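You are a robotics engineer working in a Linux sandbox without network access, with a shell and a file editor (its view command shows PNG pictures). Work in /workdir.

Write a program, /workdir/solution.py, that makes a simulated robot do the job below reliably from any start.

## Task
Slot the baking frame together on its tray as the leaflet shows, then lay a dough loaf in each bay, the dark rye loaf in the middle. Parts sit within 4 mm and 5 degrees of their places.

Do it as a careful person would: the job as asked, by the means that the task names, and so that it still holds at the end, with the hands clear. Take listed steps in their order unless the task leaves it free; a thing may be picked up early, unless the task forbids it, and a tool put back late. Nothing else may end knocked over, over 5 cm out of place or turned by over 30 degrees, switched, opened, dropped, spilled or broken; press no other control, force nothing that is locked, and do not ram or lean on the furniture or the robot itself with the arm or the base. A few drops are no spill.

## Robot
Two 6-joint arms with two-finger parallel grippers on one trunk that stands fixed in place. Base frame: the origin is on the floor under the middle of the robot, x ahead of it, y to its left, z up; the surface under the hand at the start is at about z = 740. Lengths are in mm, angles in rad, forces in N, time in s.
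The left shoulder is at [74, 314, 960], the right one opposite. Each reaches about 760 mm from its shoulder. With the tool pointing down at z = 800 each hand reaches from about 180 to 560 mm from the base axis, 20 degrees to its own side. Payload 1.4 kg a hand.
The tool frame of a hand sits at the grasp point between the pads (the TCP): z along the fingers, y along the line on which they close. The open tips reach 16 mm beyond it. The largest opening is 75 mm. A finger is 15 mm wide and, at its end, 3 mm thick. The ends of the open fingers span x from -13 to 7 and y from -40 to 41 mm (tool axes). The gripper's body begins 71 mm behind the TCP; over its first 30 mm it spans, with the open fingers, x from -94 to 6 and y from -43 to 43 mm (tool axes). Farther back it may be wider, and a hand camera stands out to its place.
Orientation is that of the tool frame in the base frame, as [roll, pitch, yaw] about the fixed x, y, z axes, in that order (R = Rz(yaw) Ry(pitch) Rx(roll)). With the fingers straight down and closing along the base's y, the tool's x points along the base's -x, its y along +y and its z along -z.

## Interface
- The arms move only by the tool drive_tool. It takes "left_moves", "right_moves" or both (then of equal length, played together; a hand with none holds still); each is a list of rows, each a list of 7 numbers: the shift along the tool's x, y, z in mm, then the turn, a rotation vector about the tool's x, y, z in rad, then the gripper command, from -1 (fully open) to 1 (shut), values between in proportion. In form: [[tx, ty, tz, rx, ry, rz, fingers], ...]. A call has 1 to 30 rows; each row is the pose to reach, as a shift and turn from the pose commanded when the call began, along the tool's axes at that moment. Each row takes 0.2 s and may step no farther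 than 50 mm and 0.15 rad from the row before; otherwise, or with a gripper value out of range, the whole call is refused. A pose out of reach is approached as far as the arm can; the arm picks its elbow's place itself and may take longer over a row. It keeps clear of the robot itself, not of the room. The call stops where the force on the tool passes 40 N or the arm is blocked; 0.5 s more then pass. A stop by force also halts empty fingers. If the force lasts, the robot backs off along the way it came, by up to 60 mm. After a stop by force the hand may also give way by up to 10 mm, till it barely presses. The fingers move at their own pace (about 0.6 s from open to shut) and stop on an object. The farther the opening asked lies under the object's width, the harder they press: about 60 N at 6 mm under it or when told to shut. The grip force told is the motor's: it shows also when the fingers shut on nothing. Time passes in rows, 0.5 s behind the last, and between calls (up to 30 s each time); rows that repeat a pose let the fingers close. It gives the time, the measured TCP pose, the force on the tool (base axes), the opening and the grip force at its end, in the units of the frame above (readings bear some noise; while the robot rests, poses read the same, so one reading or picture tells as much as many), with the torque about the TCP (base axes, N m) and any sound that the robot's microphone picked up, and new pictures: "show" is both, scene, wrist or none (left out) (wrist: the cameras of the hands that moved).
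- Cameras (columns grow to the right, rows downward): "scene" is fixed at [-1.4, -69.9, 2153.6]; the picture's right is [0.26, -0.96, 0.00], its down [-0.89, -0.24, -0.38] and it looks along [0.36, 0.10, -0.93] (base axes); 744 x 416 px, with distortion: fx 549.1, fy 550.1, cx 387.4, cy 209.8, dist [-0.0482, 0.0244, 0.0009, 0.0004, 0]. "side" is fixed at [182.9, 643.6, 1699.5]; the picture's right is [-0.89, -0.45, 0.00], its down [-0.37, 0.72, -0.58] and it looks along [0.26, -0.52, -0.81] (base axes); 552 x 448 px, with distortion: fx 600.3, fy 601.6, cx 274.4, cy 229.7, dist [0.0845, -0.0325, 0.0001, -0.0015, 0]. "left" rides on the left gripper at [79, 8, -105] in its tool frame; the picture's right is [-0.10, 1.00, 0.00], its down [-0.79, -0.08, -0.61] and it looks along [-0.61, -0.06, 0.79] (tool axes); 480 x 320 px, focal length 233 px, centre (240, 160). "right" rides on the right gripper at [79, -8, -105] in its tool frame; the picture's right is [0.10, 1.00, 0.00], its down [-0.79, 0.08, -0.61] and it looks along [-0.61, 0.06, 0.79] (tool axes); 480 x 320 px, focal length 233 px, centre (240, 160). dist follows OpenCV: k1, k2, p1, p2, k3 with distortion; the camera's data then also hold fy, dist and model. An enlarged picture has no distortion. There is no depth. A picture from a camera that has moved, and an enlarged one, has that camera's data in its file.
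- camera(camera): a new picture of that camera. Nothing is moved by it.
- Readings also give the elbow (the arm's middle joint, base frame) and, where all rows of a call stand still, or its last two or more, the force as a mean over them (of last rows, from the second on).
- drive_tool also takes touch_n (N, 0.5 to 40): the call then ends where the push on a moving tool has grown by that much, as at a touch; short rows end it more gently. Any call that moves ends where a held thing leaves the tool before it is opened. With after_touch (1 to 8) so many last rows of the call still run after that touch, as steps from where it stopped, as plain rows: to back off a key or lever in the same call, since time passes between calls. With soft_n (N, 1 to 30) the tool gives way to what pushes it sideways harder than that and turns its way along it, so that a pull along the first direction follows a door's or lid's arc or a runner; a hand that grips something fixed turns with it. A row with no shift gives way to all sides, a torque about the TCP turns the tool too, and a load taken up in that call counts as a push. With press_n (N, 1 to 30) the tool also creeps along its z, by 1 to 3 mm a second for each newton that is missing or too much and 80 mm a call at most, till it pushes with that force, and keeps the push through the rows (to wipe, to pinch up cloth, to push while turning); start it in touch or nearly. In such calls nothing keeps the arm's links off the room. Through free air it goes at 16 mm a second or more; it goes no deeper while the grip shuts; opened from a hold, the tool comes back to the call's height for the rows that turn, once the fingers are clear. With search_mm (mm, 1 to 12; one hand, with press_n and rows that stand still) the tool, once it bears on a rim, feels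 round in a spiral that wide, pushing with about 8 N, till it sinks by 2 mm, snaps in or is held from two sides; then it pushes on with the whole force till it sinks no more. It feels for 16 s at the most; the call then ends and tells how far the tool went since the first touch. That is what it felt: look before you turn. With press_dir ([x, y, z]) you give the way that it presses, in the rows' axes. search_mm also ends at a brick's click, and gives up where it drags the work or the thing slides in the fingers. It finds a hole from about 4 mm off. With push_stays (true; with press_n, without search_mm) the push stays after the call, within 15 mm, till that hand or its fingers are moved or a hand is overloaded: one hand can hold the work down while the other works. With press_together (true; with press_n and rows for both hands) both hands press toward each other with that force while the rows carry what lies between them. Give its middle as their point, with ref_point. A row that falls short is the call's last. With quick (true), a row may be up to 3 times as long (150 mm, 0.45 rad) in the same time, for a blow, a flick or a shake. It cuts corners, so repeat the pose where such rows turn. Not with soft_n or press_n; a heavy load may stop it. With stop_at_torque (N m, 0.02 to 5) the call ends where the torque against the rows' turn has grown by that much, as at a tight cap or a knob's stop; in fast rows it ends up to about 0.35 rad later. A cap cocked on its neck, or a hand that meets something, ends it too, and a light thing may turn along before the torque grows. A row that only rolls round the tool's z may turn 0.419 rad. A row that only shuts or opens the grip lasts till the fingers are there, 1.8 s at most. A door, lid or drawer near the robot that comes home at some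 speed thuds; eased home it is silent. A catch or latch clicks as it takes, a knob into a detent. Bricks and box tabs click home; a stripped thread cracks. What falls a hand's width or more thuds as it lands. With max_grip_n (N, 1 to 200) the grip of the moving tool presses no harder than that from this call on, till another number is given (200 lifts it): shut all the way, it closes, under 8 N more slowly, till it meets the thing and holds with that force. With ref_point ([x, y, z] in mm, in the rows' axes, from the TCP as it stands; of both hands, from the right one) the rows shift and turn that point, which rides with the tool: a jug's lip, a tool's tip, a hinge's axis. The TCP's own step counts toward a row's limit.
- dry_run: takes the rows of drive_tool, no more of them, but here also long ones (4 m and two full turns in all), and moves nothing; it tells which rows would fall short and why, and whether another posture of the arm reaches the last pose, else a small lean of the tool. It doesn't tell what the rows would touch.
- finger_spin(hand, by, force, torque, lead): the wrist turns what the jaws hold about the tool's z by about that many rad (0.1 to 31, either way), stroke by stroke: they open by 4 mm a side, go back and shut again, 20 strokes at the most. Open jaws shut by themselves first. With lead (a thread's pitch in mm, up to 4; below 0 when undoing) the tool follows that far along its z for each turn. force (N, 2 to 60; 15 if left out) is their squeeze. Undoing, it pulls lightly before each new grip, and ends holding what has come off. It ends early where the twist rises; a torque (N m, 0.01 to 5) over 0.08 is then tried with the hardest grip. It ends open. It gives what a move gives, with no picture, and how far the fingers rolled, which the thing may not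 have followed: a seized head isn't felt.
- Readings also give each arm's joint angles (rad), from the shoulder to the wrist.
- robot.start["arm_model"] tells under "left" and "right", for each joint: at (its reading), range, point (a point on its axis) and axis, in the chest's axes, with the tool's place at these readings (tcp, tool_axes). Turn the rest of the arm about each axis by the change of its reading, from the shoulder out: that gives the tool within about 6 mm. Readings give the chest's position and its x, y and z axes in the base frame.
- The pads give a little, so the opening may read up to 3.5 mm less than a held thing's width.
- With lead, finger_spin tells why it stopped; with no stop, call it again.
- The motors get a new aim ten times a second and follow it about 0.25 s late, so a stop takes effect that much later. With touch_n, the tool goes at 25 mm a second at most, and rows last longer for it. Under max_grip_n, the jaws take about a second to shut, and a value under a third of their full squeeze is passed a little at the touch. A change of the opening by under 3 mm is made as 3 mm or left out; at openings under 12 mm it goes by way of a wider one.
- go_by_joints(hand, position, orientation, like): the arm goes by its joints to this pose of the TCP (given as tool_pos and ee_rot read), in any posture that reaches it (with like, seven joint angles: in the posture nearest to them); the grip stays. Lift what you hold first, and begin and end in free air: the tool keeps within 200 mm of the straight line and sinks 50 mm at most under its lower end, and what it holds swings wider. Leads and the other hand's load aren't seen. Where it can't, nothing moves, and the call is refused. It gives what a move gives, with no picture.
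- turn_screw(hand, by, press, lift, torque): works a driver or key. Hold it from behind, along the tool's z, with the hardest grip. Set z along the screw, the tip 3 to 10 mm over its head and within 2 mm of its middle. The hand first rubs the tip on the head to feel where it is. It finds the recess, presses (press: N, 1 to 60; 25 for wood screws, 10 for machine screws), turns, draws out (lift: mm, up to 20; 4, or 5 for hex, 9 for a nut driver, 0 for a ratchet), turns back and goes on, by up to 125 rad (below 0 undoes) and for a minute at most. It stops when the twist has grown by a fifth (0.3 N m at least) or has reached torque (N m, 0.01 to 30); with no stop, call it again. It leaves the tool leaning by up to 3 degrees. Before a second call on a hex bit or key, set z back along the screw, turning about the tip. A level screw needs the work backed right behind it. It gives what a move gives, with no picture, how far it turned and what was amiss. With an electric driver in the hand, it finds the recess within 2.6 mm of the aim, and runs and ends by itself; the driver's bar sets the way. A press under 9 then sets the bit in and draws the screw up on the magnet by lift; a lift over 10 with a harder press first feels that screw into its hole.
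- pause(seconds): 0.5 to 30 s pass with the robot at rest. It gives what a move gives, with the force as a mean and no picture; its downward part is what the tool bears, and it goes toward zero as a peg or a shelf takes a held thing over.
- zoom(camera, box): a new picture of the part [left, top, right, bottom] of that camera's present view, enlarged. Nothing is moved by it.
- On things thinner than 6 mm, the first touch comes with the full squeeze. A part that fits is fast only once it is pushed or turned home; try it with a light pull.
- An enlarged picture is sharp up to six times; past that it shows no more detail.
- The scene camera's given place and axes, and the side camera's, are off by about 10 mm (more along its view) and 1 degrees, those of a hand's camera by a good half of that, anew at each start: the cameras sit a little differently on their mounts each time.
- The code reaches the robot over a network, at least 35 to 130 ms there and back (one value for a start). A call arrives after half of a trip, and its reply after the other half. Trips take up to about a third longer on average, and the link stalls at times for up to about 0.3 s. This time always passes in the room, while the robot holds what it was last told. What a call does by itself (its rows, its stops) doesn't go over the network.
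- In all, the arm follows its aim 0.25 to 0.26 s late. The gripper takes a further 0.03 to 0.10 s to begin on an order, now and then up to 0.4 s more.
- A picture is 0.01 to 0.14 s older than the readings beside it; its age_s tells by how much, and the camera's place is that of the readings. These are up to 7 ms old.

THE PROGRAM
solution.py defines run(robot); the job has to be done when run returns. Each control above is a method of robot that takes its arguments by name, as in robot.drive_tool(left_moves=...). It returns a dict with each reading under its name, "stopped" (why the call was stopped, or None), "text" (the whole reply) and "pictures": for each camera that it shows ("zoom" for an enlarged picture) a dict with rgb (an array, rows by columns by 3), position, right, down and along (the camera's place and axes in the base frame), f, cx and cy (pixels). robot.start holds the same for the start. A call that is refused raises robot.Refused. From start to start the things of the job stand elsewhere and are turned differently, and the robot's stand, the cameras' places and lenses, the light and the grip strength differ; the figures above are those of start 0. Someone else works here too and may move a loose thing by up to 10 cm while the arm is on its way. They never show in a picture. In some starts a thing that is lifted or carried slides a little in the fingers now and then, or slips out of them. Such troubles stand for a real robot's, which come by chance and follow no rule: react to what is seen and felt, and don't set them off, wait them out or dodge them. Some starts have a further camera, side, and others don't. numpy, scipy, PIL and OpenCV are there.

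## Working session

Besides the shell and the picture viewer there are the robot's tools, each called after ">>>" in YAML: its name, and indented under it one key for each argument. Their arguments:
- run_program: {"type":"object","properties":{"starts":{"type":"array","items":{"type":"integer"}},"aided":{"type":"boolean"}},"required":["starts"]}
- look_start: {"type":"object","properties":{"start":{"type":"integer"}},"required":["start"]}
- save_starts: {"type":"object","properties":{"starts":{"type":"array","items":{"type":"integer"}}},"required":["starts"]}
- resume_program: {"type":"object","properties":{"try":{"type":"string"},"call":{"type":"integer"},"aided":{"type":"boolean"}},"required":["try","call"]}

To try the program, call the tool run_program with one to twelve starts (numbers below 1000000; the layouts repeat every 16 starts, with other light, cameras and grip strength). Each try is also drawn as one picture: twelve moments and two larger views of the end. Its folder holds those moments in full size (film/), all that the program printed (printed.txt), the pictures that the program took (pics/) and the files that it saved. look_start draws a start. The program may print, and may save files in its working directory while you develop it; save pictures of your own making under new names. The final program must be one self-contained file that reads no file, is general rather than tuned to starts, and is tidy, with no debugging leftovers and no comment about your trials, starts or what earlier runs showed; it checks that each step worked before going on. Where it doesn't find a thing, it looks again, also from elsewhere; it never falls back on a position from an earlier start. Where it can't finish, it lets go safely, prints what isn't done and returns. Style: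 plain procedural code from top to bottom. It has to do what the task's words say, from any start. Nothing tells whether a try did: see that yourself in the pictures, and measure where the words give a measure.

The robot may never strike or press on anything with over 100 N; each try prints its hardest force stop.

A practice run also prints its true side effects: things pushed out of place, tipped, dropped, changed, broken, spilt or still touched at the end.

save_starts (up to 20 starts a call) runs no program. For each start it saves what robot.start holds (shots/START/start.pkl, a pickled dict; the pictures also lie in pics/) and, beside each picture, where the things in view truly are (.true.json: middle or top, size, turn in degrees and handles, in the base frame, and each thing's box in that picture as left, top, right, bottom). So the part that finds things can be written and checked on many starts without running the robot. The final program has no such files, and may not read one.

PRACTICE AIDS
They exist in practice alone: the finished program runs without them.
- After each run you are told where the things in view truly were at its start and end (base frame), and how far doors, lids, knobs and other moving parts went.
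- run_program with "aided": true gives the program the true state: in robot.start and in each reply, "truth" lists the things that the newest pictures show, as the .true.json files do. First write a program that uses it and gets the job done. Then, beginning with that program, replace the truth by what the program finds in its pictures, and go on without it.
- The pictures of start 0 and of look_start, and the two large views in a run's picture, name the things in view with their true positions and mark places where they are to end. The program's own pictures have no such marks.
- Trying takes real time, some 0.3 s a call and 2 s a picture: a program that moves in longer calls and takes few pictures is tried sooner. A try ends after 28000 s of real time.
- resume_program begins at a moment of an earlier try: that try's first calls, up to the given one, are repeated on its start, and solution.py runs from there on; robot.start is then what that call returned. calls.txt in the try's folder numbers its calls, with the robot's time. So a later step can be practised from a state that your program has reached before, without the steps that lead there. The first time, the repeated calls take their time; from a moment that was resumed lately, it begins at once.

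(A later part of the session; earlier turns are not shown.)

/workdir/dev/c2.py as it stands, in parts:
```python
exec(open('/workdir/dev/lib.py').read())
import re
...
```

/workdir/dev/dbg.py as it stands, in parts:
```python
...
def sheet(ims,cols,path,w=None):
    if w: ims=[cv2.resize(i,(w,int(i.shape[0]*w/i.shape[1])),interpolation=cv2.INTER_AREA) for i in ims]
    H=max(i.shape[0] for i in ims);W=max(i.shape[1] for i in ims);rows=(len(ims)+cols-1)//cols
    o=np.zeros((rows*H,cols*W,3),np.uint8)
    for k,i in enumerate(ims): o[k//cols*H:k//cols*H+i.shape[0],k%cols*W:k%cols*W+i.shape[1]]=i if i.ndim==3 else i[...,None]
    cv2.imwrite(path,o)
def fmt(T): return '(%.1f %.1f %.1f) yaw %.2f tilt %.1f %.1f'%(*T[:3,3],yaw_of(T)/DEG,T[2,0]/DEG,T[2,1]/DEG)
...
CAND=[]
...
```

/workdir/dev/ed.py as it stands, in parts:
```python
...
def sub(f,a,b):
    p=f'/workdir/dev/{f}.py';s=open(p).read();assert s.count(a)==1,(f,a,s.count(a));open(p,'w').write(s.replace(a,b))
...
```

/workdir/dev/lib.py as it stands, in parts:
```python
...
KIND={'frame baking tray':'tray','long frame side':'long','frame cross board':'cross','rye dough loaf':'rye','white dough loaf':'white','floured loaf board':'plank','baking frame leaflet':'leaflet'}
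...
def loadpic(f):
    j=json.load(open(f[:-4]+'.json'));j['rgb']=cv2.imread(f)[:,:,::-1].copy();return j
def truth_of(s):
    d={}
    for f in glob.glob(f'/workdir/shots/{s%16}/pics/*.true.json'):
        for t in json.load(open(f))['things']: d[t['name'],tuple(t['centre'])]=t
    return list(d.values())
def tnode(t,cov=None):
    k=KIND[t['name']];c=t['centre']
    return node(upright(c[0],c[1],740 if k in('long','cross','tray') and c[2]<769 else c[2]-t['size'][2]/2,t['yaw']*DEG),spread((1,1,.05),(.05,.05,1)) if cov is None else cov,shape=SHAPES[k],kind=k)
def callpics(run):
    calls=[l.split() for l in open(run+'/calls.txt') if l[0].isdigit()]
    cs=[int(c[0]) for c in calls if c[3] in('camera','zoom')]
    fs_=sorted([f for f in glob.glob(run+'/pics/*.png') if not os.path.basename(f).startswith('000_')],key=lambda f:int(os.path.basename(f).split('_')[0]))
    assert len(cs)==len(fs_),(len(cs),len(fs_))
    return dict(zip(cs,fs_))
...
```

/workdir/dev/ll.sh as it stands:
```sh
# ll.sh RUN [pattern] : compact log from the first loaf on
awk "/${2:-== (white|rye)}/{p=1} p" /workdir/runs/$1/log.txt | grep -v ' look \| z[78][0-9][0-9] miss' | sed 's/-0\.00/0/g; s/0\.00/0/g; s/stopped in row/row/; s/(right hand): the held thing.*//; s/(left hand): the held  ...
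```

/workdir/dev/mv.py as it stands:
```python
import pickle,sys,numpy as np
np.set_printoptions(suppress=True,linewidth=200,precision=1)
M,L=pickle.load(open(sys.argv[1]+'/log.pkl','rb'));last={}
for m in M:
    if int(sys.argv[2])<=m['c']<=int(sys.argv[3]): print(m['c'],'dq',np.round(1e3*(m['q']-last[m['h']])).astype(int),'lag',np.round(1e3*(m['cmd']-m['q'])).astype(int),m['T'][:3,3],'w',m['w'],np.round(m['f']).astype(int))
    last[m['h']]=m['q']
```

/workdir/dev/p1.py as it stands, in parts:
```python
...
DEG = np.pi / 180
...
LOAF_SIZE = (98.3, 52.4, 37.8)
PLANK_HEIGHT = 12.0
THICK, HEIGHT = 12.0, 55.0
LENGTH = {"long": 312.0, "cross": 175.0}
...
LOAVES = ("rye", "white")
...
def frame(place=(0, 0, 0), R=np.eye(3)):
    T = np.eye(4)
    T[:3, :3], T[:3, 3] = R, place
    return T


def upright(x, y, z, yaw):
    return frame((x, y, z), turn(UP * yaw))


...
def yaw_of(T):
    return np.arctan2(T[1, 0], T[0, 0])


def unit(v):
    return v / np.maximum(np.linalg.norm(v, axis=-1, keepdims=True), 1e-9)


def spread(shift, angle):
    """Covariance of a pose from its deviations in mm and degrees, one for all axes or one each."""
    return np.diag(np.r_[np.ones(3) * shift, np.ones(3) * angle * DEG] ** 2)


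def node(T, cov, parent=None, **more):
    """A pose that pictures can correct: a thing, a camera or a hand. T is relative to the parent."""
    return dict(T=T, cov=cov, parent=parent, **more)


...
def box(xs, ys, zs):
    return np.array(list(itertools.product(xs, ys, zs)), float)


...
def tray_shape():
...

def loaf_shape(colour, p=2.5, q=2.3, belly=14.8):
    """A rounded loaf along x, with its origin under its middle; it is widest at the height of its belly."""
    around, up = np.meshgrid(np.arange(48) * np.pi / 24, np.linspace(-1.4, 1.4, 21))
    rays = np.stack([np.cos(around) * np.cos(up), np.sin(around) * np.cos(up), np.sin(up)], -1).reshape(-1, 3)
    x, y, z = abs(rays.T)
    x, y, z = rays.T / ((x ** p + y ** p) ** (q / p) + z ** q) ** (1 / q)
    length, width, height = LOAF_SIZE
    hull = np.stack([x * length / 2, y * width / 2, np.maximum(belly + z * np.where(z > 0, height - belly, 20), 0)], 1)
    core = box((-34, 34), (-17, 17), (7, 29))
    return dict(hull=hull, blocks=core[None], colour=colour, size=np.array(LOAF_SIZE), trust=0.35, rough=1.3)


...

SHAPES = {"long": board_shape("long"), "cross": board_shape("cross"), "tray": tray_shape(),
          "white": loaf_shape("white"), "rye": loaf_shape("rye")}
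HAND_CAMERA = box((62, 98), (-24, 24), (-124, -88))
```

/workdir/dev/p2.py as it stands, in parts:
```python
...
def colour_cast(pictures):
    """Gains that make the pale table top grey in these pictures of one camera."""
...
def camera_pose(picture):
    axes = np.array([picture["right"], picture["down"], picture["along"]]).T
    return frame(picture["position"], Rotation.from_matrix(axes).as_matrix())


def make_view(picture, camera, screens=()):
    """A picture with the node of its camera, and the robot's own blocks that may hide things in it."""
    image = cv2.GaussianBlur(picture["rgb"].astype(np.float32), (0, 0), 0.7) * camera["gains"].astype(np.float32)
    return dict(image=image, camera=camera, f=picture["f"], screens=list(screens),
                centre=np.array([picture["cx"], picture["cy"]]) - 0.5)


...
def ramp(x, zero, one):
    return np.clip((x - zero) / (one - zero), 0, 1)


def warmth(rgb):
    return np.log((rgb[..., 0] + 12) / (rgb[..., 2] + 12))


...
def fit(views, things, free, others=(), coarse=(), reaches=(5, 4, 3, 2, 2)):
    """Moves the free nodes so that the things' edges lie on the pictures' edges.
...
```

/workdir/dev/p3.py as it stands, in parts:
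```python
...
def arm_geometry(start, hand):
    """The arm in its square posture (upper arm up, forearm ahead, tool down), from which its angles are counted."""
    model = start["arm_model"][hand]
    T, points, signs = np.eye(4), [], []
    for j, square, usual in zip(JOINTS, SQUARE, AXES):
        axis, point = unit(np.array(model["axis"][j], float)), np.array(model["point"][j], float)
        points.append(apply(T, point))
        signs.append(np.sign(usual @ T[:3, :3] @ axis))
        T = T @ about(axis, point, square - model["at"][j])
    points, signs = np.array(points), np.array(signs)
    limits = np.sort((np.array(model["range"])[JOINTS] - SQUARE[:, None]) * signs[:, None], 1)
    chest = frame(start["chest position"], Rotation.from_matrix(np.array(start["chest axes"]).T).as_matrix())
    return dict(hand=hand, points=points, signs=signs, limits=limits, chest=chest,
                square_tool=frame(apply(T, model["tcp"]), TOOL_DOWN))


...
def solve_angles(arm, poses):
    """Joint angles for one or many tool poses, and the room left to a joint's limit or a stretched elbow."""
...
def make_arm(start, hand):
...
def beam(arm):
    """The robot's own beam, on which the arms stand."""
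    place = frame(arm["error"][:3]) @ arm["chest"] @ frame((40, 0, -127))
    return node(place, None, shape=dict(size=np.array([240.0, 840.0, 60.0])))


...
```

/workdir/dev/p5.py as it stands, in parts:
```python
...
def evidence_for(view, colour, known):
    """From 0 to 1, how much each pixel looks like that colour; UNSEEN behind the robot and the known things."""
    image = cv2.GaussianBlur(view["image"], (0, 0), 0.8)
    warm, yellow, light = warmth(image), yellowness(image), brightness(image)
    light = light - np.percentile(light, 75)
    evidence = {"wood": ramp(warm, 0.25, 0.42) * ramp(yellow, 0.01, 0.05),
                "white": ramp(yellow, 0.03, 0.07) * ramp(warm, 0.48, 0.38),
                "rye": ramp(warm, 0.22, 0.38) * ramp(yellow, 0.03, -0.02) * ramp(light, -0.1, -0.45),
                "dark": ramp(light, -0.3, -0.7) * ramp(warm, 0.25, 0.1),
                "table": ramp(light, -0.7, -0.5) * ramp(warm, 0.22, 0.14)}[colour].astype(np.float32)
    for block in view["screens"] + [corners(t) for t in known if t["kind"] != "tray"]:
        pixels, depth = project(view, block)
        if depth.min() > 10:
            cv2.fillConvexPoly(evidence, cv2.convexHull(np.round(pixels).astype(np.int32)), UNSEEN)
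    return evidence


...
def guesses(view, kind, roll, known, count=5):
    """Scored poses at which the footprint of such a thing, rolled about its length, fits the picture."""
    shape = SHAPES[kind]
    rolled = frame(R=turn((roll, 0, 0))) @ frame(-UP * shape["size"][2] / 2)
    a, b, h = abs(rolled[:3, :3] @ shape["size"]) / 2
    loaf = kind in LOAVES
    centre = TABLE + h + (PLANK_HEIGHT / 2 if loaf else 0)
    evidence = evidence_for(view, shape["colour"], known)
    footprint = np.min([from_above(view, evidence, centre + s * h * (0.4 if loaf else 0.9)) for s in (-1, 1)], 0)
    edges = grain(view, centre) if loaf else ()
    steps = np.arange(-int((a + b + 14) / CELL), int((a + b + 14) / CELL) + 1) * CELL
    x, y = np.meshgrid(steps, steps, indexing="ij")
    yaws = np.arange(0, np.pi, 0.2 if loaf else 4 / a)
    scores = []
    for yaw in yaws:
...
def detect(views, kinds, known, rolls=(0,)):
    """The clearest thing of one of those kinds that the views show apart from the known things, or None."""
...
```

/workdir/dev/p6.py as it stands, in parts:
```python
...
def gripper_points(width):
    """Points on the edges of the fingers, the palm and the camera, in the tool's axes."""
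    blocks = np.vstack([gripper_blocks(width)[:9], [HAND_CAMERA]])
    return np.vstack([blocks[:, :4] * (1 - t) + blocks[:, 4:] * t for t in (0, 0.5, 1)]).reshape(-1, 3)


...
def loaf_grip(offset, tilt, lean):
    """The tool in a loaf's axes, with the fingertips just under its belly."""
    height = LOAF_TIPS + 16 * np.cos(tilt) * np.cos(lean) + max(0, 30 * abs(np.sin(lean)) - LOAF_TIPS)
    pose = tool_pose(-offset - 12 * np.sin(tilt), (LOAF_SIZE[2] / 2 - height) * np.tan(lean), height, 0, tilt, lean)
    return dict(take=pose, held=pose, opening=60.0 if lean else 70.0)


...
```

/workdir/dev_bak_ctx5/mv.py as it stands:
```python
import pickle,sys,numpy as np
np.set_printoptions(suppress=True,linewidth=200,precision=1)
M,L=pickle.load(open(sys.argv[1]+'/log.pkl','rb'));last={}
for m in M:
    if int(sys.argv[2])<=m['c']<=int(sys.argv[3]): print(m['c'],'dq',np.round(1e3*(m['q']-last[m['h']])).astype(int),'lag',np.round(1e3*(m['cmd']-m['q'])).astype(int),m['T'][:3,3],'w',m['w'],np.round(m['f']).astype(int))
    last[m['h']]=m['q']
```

```bash
cd /workdir
python - <<'E'
exec(open('dev/lib.py').read())
st=pickle.load(open('shots/2/start.pkl','rb'));arm=make_arm(st,'right')
print(arm['points'],arm['square_tool'][:3,3])
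for x,y,z,yaw in ((703,-278,740,150),(712,-313,740,133),(694,-362,748,73),(691,-371,740,166),(635,-387,740,104)):
    o=''
    for u in (4,9,13,24):
      for maxlean in (36,42):
        best=(-9,)
        G=[(t,l,e) for t in range(-24,56,3) for l in range(-maxlean,maxlean+1,3) for e in (0,1)]
        P=np.array([upright(x,y,z,yaw*DEG+e*np.pi)@loaf_grip(u,t*DEG,l*DEG)['take'] for t,l,e in G])
        low=(gripper_points(60)@P[:,:3,:3].swapaxes(1,2)+P[:,None,:3,3])[:,-12:,2].min(1)
        out=unit(np.array([x-74,y+314,0]))
        for d in range(60,-40,-1):
            r=solve_angles(arm,frame(d*out)@P)[1];ok=(r>0.07)&(low>755)
            if ok.any(): break
        k=np.flatnonzero(ok)[0];o+=' u%d:%+d(t%d l%d)'%(u,d,*G[k][:2])
    print(x,y,yaw,o)
E
```

```text
[[  60.   -300.    -40.9 ]
 [  80.04 -300.01    0.  ]
 [  80.02 -300.01  264.  ]
 [ 324.99 -299.96  324.  ]
 [ 364.55 -299.99  249.96]
 [ 324.99 -300.    214.7 ]] [ 280.99 -299.99   83.72]
703 -278 150  u4:+58(t39 l36) u4:+60(t39 l39) u9:+60(t39 l36) u9:+60(t36 l42) u13:+60(t39 l33) u13:+60(t36 l39) u24:+60(t36 l33) u24:+60(t33 l39)
712 -313 133  u4:+56(t39 l36) u4:+60(t36 l42) u9:+60(t39 l36) u9:+60(t33 l42) u13:+60(t39 l36) u13:+60(t33 l42) u24:+60(t36 l36) u24:+60(t30 l42)
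694 -362 73  u4:+46(t27 l-36) u4:+60(t-12 l42) u9:+47(t27 l-36) u9:+60(t-12 l42) u13:+47(t24 l-36) u13:+60(t-12 l42) u24:+48(t24 l-36) u24:+60(t-9 l42)
691 -371 166  u4:+38(t45 l0) u4:+38(t45 l0) u9:+43(t45 l0) u9:+43(t45 l0) u13:+47(t45 l0) u13:+47(t45 l0) u24:+58(t45 l0) u24:+58(t45 l0)
635 -387 104  u4:+60(t-24 l-36) u4:+60(t-24 l-42) u9:+60(t-24 l-36) u9:+60(t-24 l-42) u13:+60(t-24 l-36) u13:+60(t-24 l-42) u24:+60(t-24 l-36) u24:+60(t-24 l-42)
```

```bash
cd /workdir && sh dev/ll.sh 015_start34 "" 200 | head -12; sh dev/ll.sh 015_start44 "" 200 | head -12; python - <<'E'
exec(open('dev/lib.py').read())
for r in (34,44):
    M,L=pickle.load(open(f'runs/015_start{r}/log.pkl','rb'))
    for k,T,_ in L[-1]['things']:
        if k in LOAVES+('tray',): print(k,fmt(T))
    print([(t['name'][:5],t['centre'],t['yaw']) for t in L[-1]['truth'] if 'dough' in t['name'] or 'tray' in t['name']])
E
ls runs/015_start34/film | tail -3
```

```text
c247   white 88 R3(u9 t24); gm 2.2; STOPPED row 30; DROPPED width 27.2; SEARCH;
c270   white 88 X;
c274   detour X (432.1 93.9 756.0) yaw -177.4;
c274   white 88 X;
c278   detour X (432.1 93.9 756.0) yaw -177.4;
c278   white 88 X;
c282   detour X (432.1 93.9 756.0) yaw -177.4;
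c282   white 88 X;
c286   detour X (432.1 93.9 756.0) yaw -177.4;
c286   white 88 X;
c290   detour X (432.1 93.9 756.0) yaw -177.4;

c278   white 88 R1(u7 t16); gm 1.1; in hand [-1.1 0 -0.2 | 0 1.6 -0.1] w45.4; left at [2.5 1.9 0 | 0 0 0.1];
c316   rye 0 R0(u4 t-0); gm 1.3; in hand [-2 -0 -3.9 | 0 0.6 -1.2] w45.4; left at [0.1 -1.3 0 | 0 0 -0.6];
c364   white -88 X;
c369   detour R25(u4 t-0 l24) (635 -205 740.0) yaw 135.0; gm 8.5; SEARCH;
c391   white -88 X;
c395   detour R26(u4 t-0 l24) (635 -205 740.0) yaw 135.0; gm 9.0; SEARCH;
c415   white -88 X;
c419   detour R27(u4 t-0 l24) (635 -205 740.0) yaw 135.0; gm 11.2; SEARCH;
c440   white -88 X;
c444   detour X (469.8 -159.1 756.0) yaw 172.2;
c444   white -88 X;
tray (437.1 6.1 740.0) yaw 93.28 tilt -0.0 0.0
white (716.8 -308.4 744.8) yaw 130.96 tilt 4.9 -3.1
rye (437.0 5.6 744.0) yaw 2.29 tilt 0.0 -0.0
white (462.1 88.5 744.0) yaw -1.45 tilt -0.0 0.0
[('frame', [434.0, 7.0, 748.0], -87.0), ('rye d', [434.0, 7.0, 763.0], 2.0), ('white', [453.0, 88.0, 781.0], -2.0), ('white', [712.0, -313.0, 759.0], 133.0)]
tray (481.2 -72.5 740.0) yaw 82.22 tilt 0.1 0.0
white (491.8 15.4 744.0) yaw 172.82 tilt -0.0 0.0
white (698.0 -358.0 746.3) yaw 82.81 tilt -0.8 22.7
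rye (481.6 -70.7 744.0) yaw 171.68 tilt 0.0 0.0
[('frame', [478.0, -84.0, 748.0], -97.0), ('rye d', [478.0, -83.0, 763.0], -7.0), ('white', [486.0, 2.0, 763.0], -6.0), ('white', [707.0, -366.0, 764.0], -95.0)]
09_526s.png
10_731s.png
11_928s.png
```

```bash
cd /workdir && sh dev/ll.sh 015_start34 "== white -88" 200 | head -5; grep " look " runs/015_start34/log.txt | sed -n '/c27[0-4] /p' | cut -c1-100; grep " look " runs/015_start44/log.txt | awk '{c=substr($1,2)+0} c>369&&c<391' | cut -c1-100;  python dev/mv.py runs/015_start44 374 386 | cut -c1-150; python - <<'E'
exec(open('dev/lib.py').read())
P=callpics('runs/015_start34');print([(c,os.path.basename(P[c])) for c in P if 264<c<275])
E
```

```text
c330   white -88 X;
c336   detour X (442.1 -81.9 756.0) yaw -177.1;
c336   white -88 X;
c340   detour X (442.1 -81.9 756.0) yaw -177.1;
c373   look 39/40 71/71 44/46 r d[-0.5 -0.6 -0.1 | 0.06 -0.02 0.01] w:0.93
c375   look 44/48 r d[0.0 -0.2 0.0 | 0.01 0.01 0.02]
c380   look 53/56 r d[0.7 -0.4 0.3 | -0.02 -0.01 0.04]
374 dq [ 27  25  57 -65 -59 -68] lag [ 10  24  17 -20 -13 -13] [ 666.4 -336.   828.5] w 59.7 [ 0 -1  2]
376 dq [ -3  -3  -9 -16   2  16] lag [  4  -8  10 -17  -2  10] [ 671.1 -336.5  832.3] w 59.7 [4 1 1]
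377 dq [0 0 0 2 0 2] lag [  1 -10   2  19   0  12] [ 671.1 -336.2  832.6] w 59.7 [7 0 0]
378 dq [-1  0  0 11  0 -2] lag [  2 -10   2  14   0   1] [ 668.8 -336.5  831.6] w 59.7 [ 6 -1 -1]
379 dq [ -13  223 -220  -13   -7   16] lag [ -8  38 -23  20  -8  10] [ 694.  -348.6  779. ] w 59.7 [-16   3   2]
381 dq [  1  -4   5 -10   0  10] lag [  0  -8  37 -33 -18  15] [ 695.4 -347.5  779.3] w 59.7 [10  0  2]
382 dq [  1 -12  26 -19   0   2] lag [  0   0  17 -16 -21  13] [ 694.8 -346.9  779.3] w 59.7 [ 6 -1  2]
383 dq [  0 -13  28 -21   0   0] lag [  1   1  17 -18 -24  -1] [ 694.2 -347.1  779.4] w 59.7 [1 0 2]
384 dq [  0 -10  22 -19   0   0] lag [  1  -2  24 -25 -22  -1] [ 694.3 -347.1  779.6] w 59.7 [11 -1  3]
385 dq [  14 -171  162    9   -9  -14] lag [  8 -40  19  11  -7 -11] [ 676.7 -339.3  822.8] w 59.7 [13 -2 -1]
386 dq [ -1 -36 -82 112   0   2] lag [  2 -38 -13  12   0  -3] [ 676.7 -339.7  860.2] w 59.7 [-1  0 -4]
[(267, '302_zoom.png'), (268, '303_zoom.png'), (269, '304_zoom.png'), (270, '305_zoom.png'), (271, '306_zoom.png'), (272, '307_zoom.png'), (273, '308_zoom.png'), (274, '309_zoom.png')]
```

```bash
cd /workdir && python - <<'E'
exec(open('dev/lib.py').read())
P=callpics('runs/015_start34');Q=callpics('runs/015_start44')
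sheet([cv2.imread(P[267]),cv2.imread(P[268]),cv2.imread(Q[372]),cv2.imread(Q[380])],2,'v/a.png',460)
E
```

```text
(no output)
```

View /workdir/v/a.png

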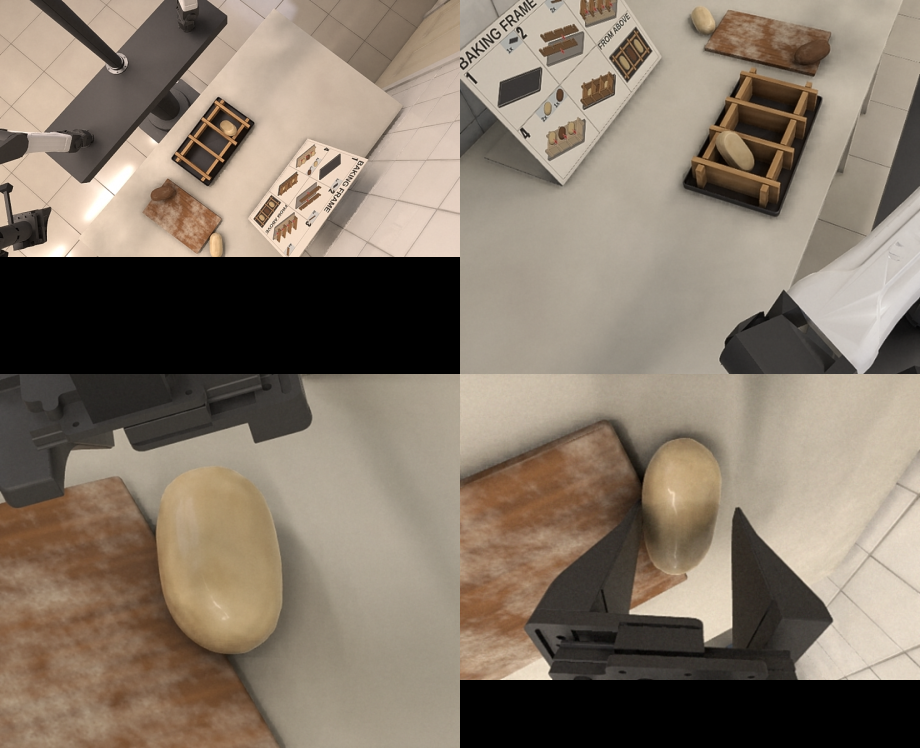

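```bash
cd /workdir
cat dev/p2.py; cat dev/a11.py
```

```text
# ---------------------------------------------------------------- pictures

def colour_cast(pictures):
    """Gains that make the pale table top grey in these pictures of one camera."""
    table = box(np.arange(250, 720, 8), np.arange(-480, 480, 8), (TABLE,))
    samples = []
    for picture in pictures:
        view = make_view(picture, node(camera_pose(picture), None, gains=np.ones(3)))
        pixels, depth = project(view, table)
        samples.append(read_pixels(view["image"], pixels)[in_picture(view, pixels) & (depth > 25)] + 1)
    samples = np.vstack(samples + [np.full((1, 3), 250.0)])
    samples = samples[samples.max(1) < 254]
    samples = samples[samples.min(1) >= np.percentile(samples.min(1), 65)]
    return np.median(samples.mean(1, keepdims=True) / samples, 0)


def camera_pose(picture):
    axes = np.array([picture["right"], picture["down"], picture["along"]]).T
    return frame(picture["position"], Rotation.from_matrix(axes).as_matrix())


def make_view(picture, camera, screens=()):
    """A picture with the node of its camera, and the robot's own blocks that may hide things in it."""
    image = cv2.GaussianBlur(picture["rgb"].astype(np.float32), (0, 0), 0.7) * camera["gains"].astype(np.float32)
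    return dict(image=image, camera=camera, f=picture["f"], screens=list(screens),
                centre=np.array([picture["cx"], picture["cy"]]) - 0.5)


def project(view, points):
    P = apply(inverse(placed(view["camera"])), points)
    return P[..., :2] / np.maximum(P[..., 2:], 1.0) * view["f"] + view["centre"], P[..., 2]


def in_picture(view, pixels, margin=4):
    size = np.array(view["image"].shape[1::-1])
    return np.all((pixels >= margin) & (pixels <= size - 1 - margin), -1)


def read_pixels(image, pixels):
    grid = np.ascontiguousarray(pixels.reshape(pixels.shape[0], -1, 2), np.float32)
    values = cv2.remap(image, grid, None, cv2.INTER_LINEAR, borderMode=cv2.BORDER_REPLICATE)
    return values.reshape(pixels.shape[:-1] + image.shape[2:])


def ramp(x, zero, one):
    return np.clip((x - zero) / (one - zero), 0, 1)


def warmth(rgb):
    return np.log((rgb[..., 0] + 12) / (rgb[..., 2] + 12))


def yellowness(rgb):
    return np.log((rgb[..., 1] + 12) ** 2 / ((rgb[..., 0] + 12) * (rgb[..., 2] + 12)))


def brightness(rgb):
    return np.log(rgb[..., 0] + rgb[..., 1] + rgb[..., 2] + 30)


def likeness(colour, rgb):
    """Grows by about one from the surroundings to a thing of that colour."""
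    if colour == "dark":
        return -brightness(rgb) - 0.5 * ramp(warmth(rgb), 0.15, 0.5)
    if colour == "white":
        pale = ramp(warmth(rgb), 0.05, 0.17) * ramp(warmth(rgb), 0.54, 0.38)
        return pale * (0.55 + 0.55 * ramp(yellowness(rgb), 0.02, 0.08)) + 0.5 * np.minimum(brightness(rgb) - 5.7, 0)
    if colour == "rye":
        return ramp(warmth(rgb), 0.15, 0.42) * ramp(yellowness(rgb), 0.1, 0.04) * 1.3 * np.log(270 / (rgb[..., 0] + 12))
    return ramp(warmth(rgb), 0.15, 0.5)


def hidden(points, eye, blocks):
    """Which points have one of the blocks between them and the eye."""
    result = np.zeros(len(points), bool)
    rays = eye - points
    for block, normals, offsets in zip(blocks, *faces_of(blocks)):
        middle = block.mean(0)
        near = np.linalg.norm(np.cross(unit(rays), eye - middle), axis=1) < np.linalg.norm(block - middle, axis=1).max()
        which = np.flatnonzero(near & ~result)
        rate = rays[which] @ normals.T + 1e-9
        cut = (offsets - points[which] @ normals.T) / rate
        result[which] = np.where(rate < 0, cut, 0).max(1, initial=0) < np.where(rate > 0, cut, 1).min(1, initial=1)
    return result


def blocks_of(things):
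    return [b for thing in things for b in apply(placed(thing), thing["shape"]["blocks"])]


def visible_edges(view, thing, blocks):
    """Edge samples of a thing in a view: points on it, their outward image normals, and which are outline."""
    T, eye = placed(thing), placed(view["camera"])[:3, 3]
    local_eye = apply(inverse(T), eye)
    shape = thing["shape"]
    points, along, first, second = (shape["edges"] if "edges" in shape else hull_outline(shape["hull"], local_eye)).swapaxes(0, 1)
    sight = unit(local_eye - points)
    facing = np.stack([np.sum(first * sight, 1), np.sum(second * sight, 1)])
    outline = facing.min(0) < 0.03
    pixels, depth = project(view, apply(T, points))
    keep = (facing.max(0) > 0) & (depth > 25) & in_picture(view, pixels)
    if shape["colour"] != "wood":
        keep &= facing.min(0) <= 0
    else:
        keep &= (facing.min(0) <= 0) | (facing.min(0) > 0.12)
    keep[keep] = ~hidden(apply(T, (points + 0.4 * (first + second) + 1.5 * sight)[keep]), eye, blocks)
    tangent = project(view, apply(T, points + along))[0] - pixels
    normals = unit(tangent[:, ::-1] * (1, -1))
    outward = project(view, apply(T, points + 0.5 * (first + second)))[0] - pixels
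    normals *= np.where(np.sum(normals * outward, 1) < 0, -1, 1)[:, None]
    weight = np.minimum(1, np.linalg.norm(tangent, axis=1) / 2)
    worth = weight * (3 - 2 * abs(along[:, 0]) if shape["colour"] == "wood" else 1)
    slack = np.clip(shape.get("rough", 0) * view["f"] / np.linalg.norm(local_eye), 1, 3)
    return dict(view=view, thing=thing, points=points[keep], normals=normals[keep], outline=outline[keep],
                weight=weight[keep] * shape.get("trust", 1), worth=worth[keep], slack=slack)


def sightings(views, things, others):
    """The edges of the things in each of the views; the others only hide them."""
    blocks = blocks_of(things + others)
    found = [visible_edges(v, t, np.array(blocks + v["screens"]).reshape(-1, 8, 3)) for v in views for t in things]
    return [s for s in found if len(s["points"]) >= 3]


def pixel_rates(seen, free):
    """Pixels of the edge samples, and how they move with a nudge of each free node."""
    view = seen["view"]
    X = apply(placed(seen["thing"]), seen["points"])
    pixels, depth = project(view, X)
    axes = placed(view["camera"])[:3, :3].T
    rate = (view["f"] * axes[:2] - (pixels - view["centre"])[..., None] * axes[2]) / np.maximum(depth, 1)[:, None, None]
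    J = np.zeros((len(X), 2, 6 * len(free)))
    for k, n in enumerate(free):
        sign = any(n is m for m in lineage(seen["thing"])) - any(n is m for m in lineage(view["camera"]))
        if sign:
            T = placed(n)
            J[..., 6 * k:6 * k + 3] = sign * rate @ T[:3, :3]
            J[..., 6 * k + 3:6 * k + 6] = sign * np.cross((X - T[:3, 3])[:, None], rate) @ T[:3, :3]
    return pixels, J


def match_edges(seen, pixels, reach):
    """For each sample, how far along its normal the picture's edge lies, and how clear that edge is."""
    normals, colour = seen["normals"], seen["thing"]["shape"]["colour"]
    steps = np.arange(-reach - 3, reach + 3.1, 0.5)
    line = pixels[:, None] + normals[:, None] * steps[:, None]
    tangent = (normals[:, ::-1] * (1, -1))[:, None]
    profile = sum(read_pixels(seen["view"]["image"], line + k * tangent) for k in (-1.5, 0, 1.5)) / 3
    slope = np.linalg.norm(profile[:, 6:-4] - profile[:, 4:-6], axis=2) / (profile[:, 5:-5].mean((1, 2))[:, None] + 40)
    like = likeness(colour, profile)
    inside, outside = like[:, 1:-11], like[:, 11:-1]
    gate = ramp(inside - outside, 0.1, 0.4) * seen["outline"][:, None]
    if colour in LOAVES:
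        warm = warmth(profile)
        slope = np.hypot(0.7 * slope, 1.7 * (warm[:, 6:-4] - warm[:, 4:-6]))
        gate = np.maximum(gate, ramp(warm[:, 1:-11] - warm[:, 11:-1], 0.05, 0.15) * ramp(warm[:, 11:-1], 0.4, 0.25))
    if colour != "dark":
        gate = np.maximum(gate, 0.4 * ramp(np.where(seen["outline"][:, None], inside, np.minimum(inside, outside)), 0.5, 0.8))
    before, here, after = slope[:, :-2], slope[:, 1:-1], slope[:, 2:]
    clear = gate * ramp(here, 0.025, 0.09) * ((here >= before) & (here > after))
    best = np.argmax(clear * np.sqrt(here) * np.exp(-0.7 * (steps[6:-6] / reach) ** 2), 1)
    before, here, after, clear = (a[np.arange(len(best)), best] for a in (before, here, after, clear))
    return steps[6:-6][best] + 0.25 * np.clip((after - before) / np.maximum(2 * here - before - after, 1e-6), -1, 1), clear


def joint_cov(free):
    cov = np.zeros((6 * len(free), 6 * len(free)))
    for k, n in enumerate(free):
        cov[6 * k:6 * k + 6, 6 * k:6 * k + 6] = n["cov"]
    return cov


def coarse_fit(views, things, others, free, offset):
    """Searches the free nodes' uncertainty for the poses whose outlines best part the colours."""
    rng = np.random.default_rng(0)
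    root = np.linalg.cholesky(joint_cov(free))
    terms = []
    for seen in sightings(views, things, others):
        pixels, J = pixel_rates(seen, free)
        pick = np.flatnonzero(seen["outline"])
        pick = pick[::1 + len(pick) // 60]
        if len(pick) and J.any():
            like = likeness(seen["thing"]["shape"]["colour"], seen["view"]["image"]).astype(np.float32)
            weight = seen["worth"][pick] * np.sqrt(seen["outline"].sum() / len(pick))
            terms.append((like, pixels[pick], seen["normals"][pick], J[pick] @ root, weight))
    centre = -np.linalg.solve(root, offset)
    best = np.stack([centre, 0 * centre])
    for count, width, gap in ((3000, 1.3, 6), (1200, 0.5, 5), (900, 0.25, 3.5), (700, 0.12, 2.5), (500, 0.05, 2)):
        trials = np.vstack([best, best[rng.integers(len(best), size=count)] + width * rng.normal(size=(count, len(root)))])
        score = -0.5 * np.sum((trials - centre) ** 2, 1)
        for like, pixels, normals, J, weight in terms:
            moved = pixels + (trials @ J.reshape(-1, len(root)).T).reshape(len(trials), -1, 2)
            drop = read_pixels(like, moved - gap * normals) - read_pixels(like, moved + gap * normals)
            score += np.clip(drop, -0.3, 0.8) @ weight
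        best = trials[np.argsort(-score)[:count // 60]]
    return root @ best[0]


def fit(views, things, free, others=(), coarse=(), reaches=(5, 4, 3, 2, 2)):
    """Moves the free nodes so that the things' edges lie on the pictures' edges.

    Things and views get "shown" and "found": how much outline should be seen, and how much of it was.
    A thing's "matched" is the share that was found in its best view.
    Returns the covariance of the free nodes.
    """
    others, priors = list(others), [n["T"] for n in free]
    for _ in range(2 if coarse else 0):
        offset = np.concatenate([step_between(T, n["T"]) for c in coarse for T, n in zip(priors, free) if n is c])
        for n, step in zip(coarse, coarse_fit(views, things, others, coarse, offset).reshape(-1, 6)):
            n["T"] = nudge(n["T"], step)
    prior_info = np.linalg.inv(joint_cov(free))
    info = prior_info
    for reach in reaches:
        matches = []
        for seen in sightings(views, things, others):
            pixels = pixel_rates(seen, [])[0]
            shift, clear = match_edges(seen, pixels, round(reach * seen["slack"]))
            matches.append((seen, pixels + seen["normals"] * shift[:, None], clear))
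        for _ in range(3):
            info = prior_info.copy()
            pull = -prior_info @ np.array([step_between(T, n["T"]) for T, n in zip(priors, free)]).ravel()
            for seen, target, clear in matches:
                pixels, J = pixel_rates(seen, free)
                seen["miss"] = np.sum((target - pixels) * seen["normals"], 1)
                rows = np.einsum("nk,nkd->nd", seen["normals"], J)
                weight = seen["weight"] * clear ** 2 / (1 + (seen["miss"] / (0.35 * reach * seen["slack"])) ** 2) ** 1.5
                info += rows.T @ (rows * weight[:, None])
                pull += rows.T @ (weight * seen["miss"])
            for n, step in zip(free, np.linalg.solve(info, pull).reshape(-1, 6)):
                n["T"] = nudge(n["T"], step)
    for item in things + views:
        item.update(shown=0.0, found=0.0, matched=0.0)
    for seen, _, clear in matches:
        thing, weight = seen["thing"], seen["worth"] * seen["outline"]
        found = weight @ ((clear > 0.2) & (abs(seen["miss"]) < 1.5 * seen["slack"]))
        thing["matched"] = max(thing["matched"], found / (weight.sum() + 5))
        for item in (thing, seen["view"]):
            item.update(shown=item["shown"] + weight.sum(), found=item["found"] + found)
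    DEBUG(views, matches)  #DEV
    return np.linalg.inv(info)
exec(open('dev/lib.py').read())
for d in sorted(glob.glob('runs/008_*'))[int(sys.argv[1])::2]:
    z=sorted(glob.glob(d+'/pics/*zoom.png'));s=int(d[14:]);P=[loadpic(f) for f in z];tr=[t for t in truth_of(s) if KIND[t['name']] in SHAPES]
    for c in(0,3):
        cam=node(camera_pose(P[c]),spread((8,8,15),.7),gains=colour_cast([P[c]]));V=[make_view(p,cam) for p in P[c:c+3]]
        fit(V[:2],[tnode(t) for t in tr if 'dough' not in t['name']],[cam],coarse=[cam])
        known=[];o='';t0=time.time()
        for ks,n in((['tray'],1),(['long','cross'],7),(['white'],3),(['rye'],2)):
          for _ in range(n):
            CAND.clear();t=detect(V[1:],ks,known)
            if t:
                k=t['kind'];e=min(np.linalg.norm(middle(t)[:2]-u['centre'][:2]) for u in tr if KIND[u['name']]==k)
                known.append(t)
                o+=(' %s%d/%d'%(k[0],100*t['matched'],100*t['score']) if k=='rye' or e>8 else k[0])+('!%d '%e if e>8 else '')
            else: o+=' -%d '%(100*max([c['matched']+c['score'] for c in CAND]+[0]));break
        print(s,o,flush=True)
```

```bash
cd /workdir && cat dev/ed.py && python - <<'E'
exec(open('dev/ed.py').read())
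sub('p1','PLANK_HEIGHT = 12.0\n','PLANK_SIZE = (280.0, 170.0, 12.0)\n')
sub('p1','def loaf_shape(','''def plank_shape():
    """The floured board on and round which the loaves wait."""
    a, b, h = PLANK_SIZE
    hull = box((-a / 2, a / 2), (-b / 2, b / 2), (0, h))
    return dict(hull=hull, blocks=np.zeros((0, 8, 3)), colour="plank", size=np.array(PLANK_SIZE), rough=3)


def loaf_shape(''')
sub('p1','"tray": tray_shape(),\n          "white"','"tray": tray_shape(), "plank": plank_shape(),\n          "white"')
sub('p2','''    return ramp(warmth(rgb), 0.15, 0.5)

''','''    if colour == "plank":
        return ramp(warmth(rgb), 0.08, 0.3)
    return ramp(warmth(rgb), 0.15, 0.5)

''')
sub('p3','frame((40, 0, -127))','frame((40, 0, -163))')
sub('p3','[240.0, 840.0, 60.0]','[240.0, 860.0, 60.0]')
sub('p5','"table": ramp(light, -0.7, -0.5) * ramp(warm, 0.22, 0.14)}','"plank": ramp(warm, 0.12, 0.28) * ramp(yellow, 0.08, 0.04)}')
sub('p5','(PLANK_HEIGHT / 2 if loaf else 0)','(PLANK_SIZE[2] / 2 if loaf else 0)')
E
cat > dev/c3.py <<'E'
exec(open('dev/lib.py').read())
for d in sorted(glob.glob('runs/008_*'))[int(sys.argv[1])::2]:
    z=sorted(glob.glob(d+'/pics/*zoom.png'));s=int(d[14:]);P=[loadpic(f) for f in z];tr=[t for t in truth_of(s) if KIND[t['name']] in PARTS];pl=[t for t in truth_of(s) if KIND[t['name']]=='plank'][0];o=''
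    for c in range(0,len(P),3):
        cam=node(camera_pose(P[c]),spread((8,8,15),.7),gains=colour_cast([P[c]]));V=[make_view(p,cam) for p in P[c:c+3]]
        fit(V[:2],[tnode(t) for t in tr if 'dough' not in t['name']],[cam],coarse=[cam])
        CAND.clear();t0=time.time();t=detect(V[1:],('plank',),[tnode(t) for t in tr])
        o+=' | %.0f %.0f %.1f m%d s%d'%(*(t['T'][:2,3]-pl['centre'][:2]),(yaw_of(t['T'])/DEG-pl['yaw'])%180-90,100*t['matched'],100*t['score']) if t else ' | none '+str([(round(c['matched'],2),round(float(c['score']),2)) for c in CAND])
    print(s,o,'%.0fs'%(time.time()-t0),flush=True)
E
export OMP_NUM_THREADS=1; (python dev/c3.py 0 & python dev/c3.py 1; wait) 2>&1 | sort -n
```

```text
import re
def sub(f,a,b):
    p=f'/workdir/dev/{f}.py';s=open(p).read();assert s.count(a)==1,(f,a,s.count(a));open(p,'w').write(s.replace(a,b))
def func(f,name,new):
    p=f'/workdir/dev/{f}.py';s=open(p).read();m=re.search(r'^def %s\(.*?(?=\n\n\n|\n*\Z)'%name,s,re.S|re.M);assert m,name
    s=s[:m.start()]+new.strip('\n')+s[m.end():];open(p,'w').write(re.sub(r'\n{4,}','\n\n\n',s))
1  | -1 -1 0.5 m90 s72 | -1 -1 0.7 m91 s63 2s
3  | 1 -0 -0.1 m87 s70 | 1 0 -0.3 m89 s65 2s
4  | 3 -0 0.1 m91 s67 | 0 -1 0.0 m87 s67 2s
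6  | -1 -1 0.3 m90 s71 | -0 -1 0.4 m88 s64 2s
8  | -1 -1 -0.3 m87 s66 | 0 1 -0.5 m92 s68 2s
11  | 1 1 0.2 m88 s72 | 0 1 -0.1 m75 s57 2s
12  | -1 -0 0.0 m88 s68 | 0 0 -0.0 m90 s65 2s
18  | 2 -0 0.6 m90 s66 | 2 -1 0.4 m92 s60 2s
25  | -0 -1 0.6 m81 s59 | -0 -0 0.5 m88 s62 2s
29  | 1 -2 0.5 m91 s72 | -0 -1 0.5 m90 s60 2s
31  | -1 -0 0.3 m89 s76 | 0 -1 0.5 m93 s68 2s
5003  | 0 1 -0.0 m84 s53 | -0 -1 -0.0 m88 s64 2s
```

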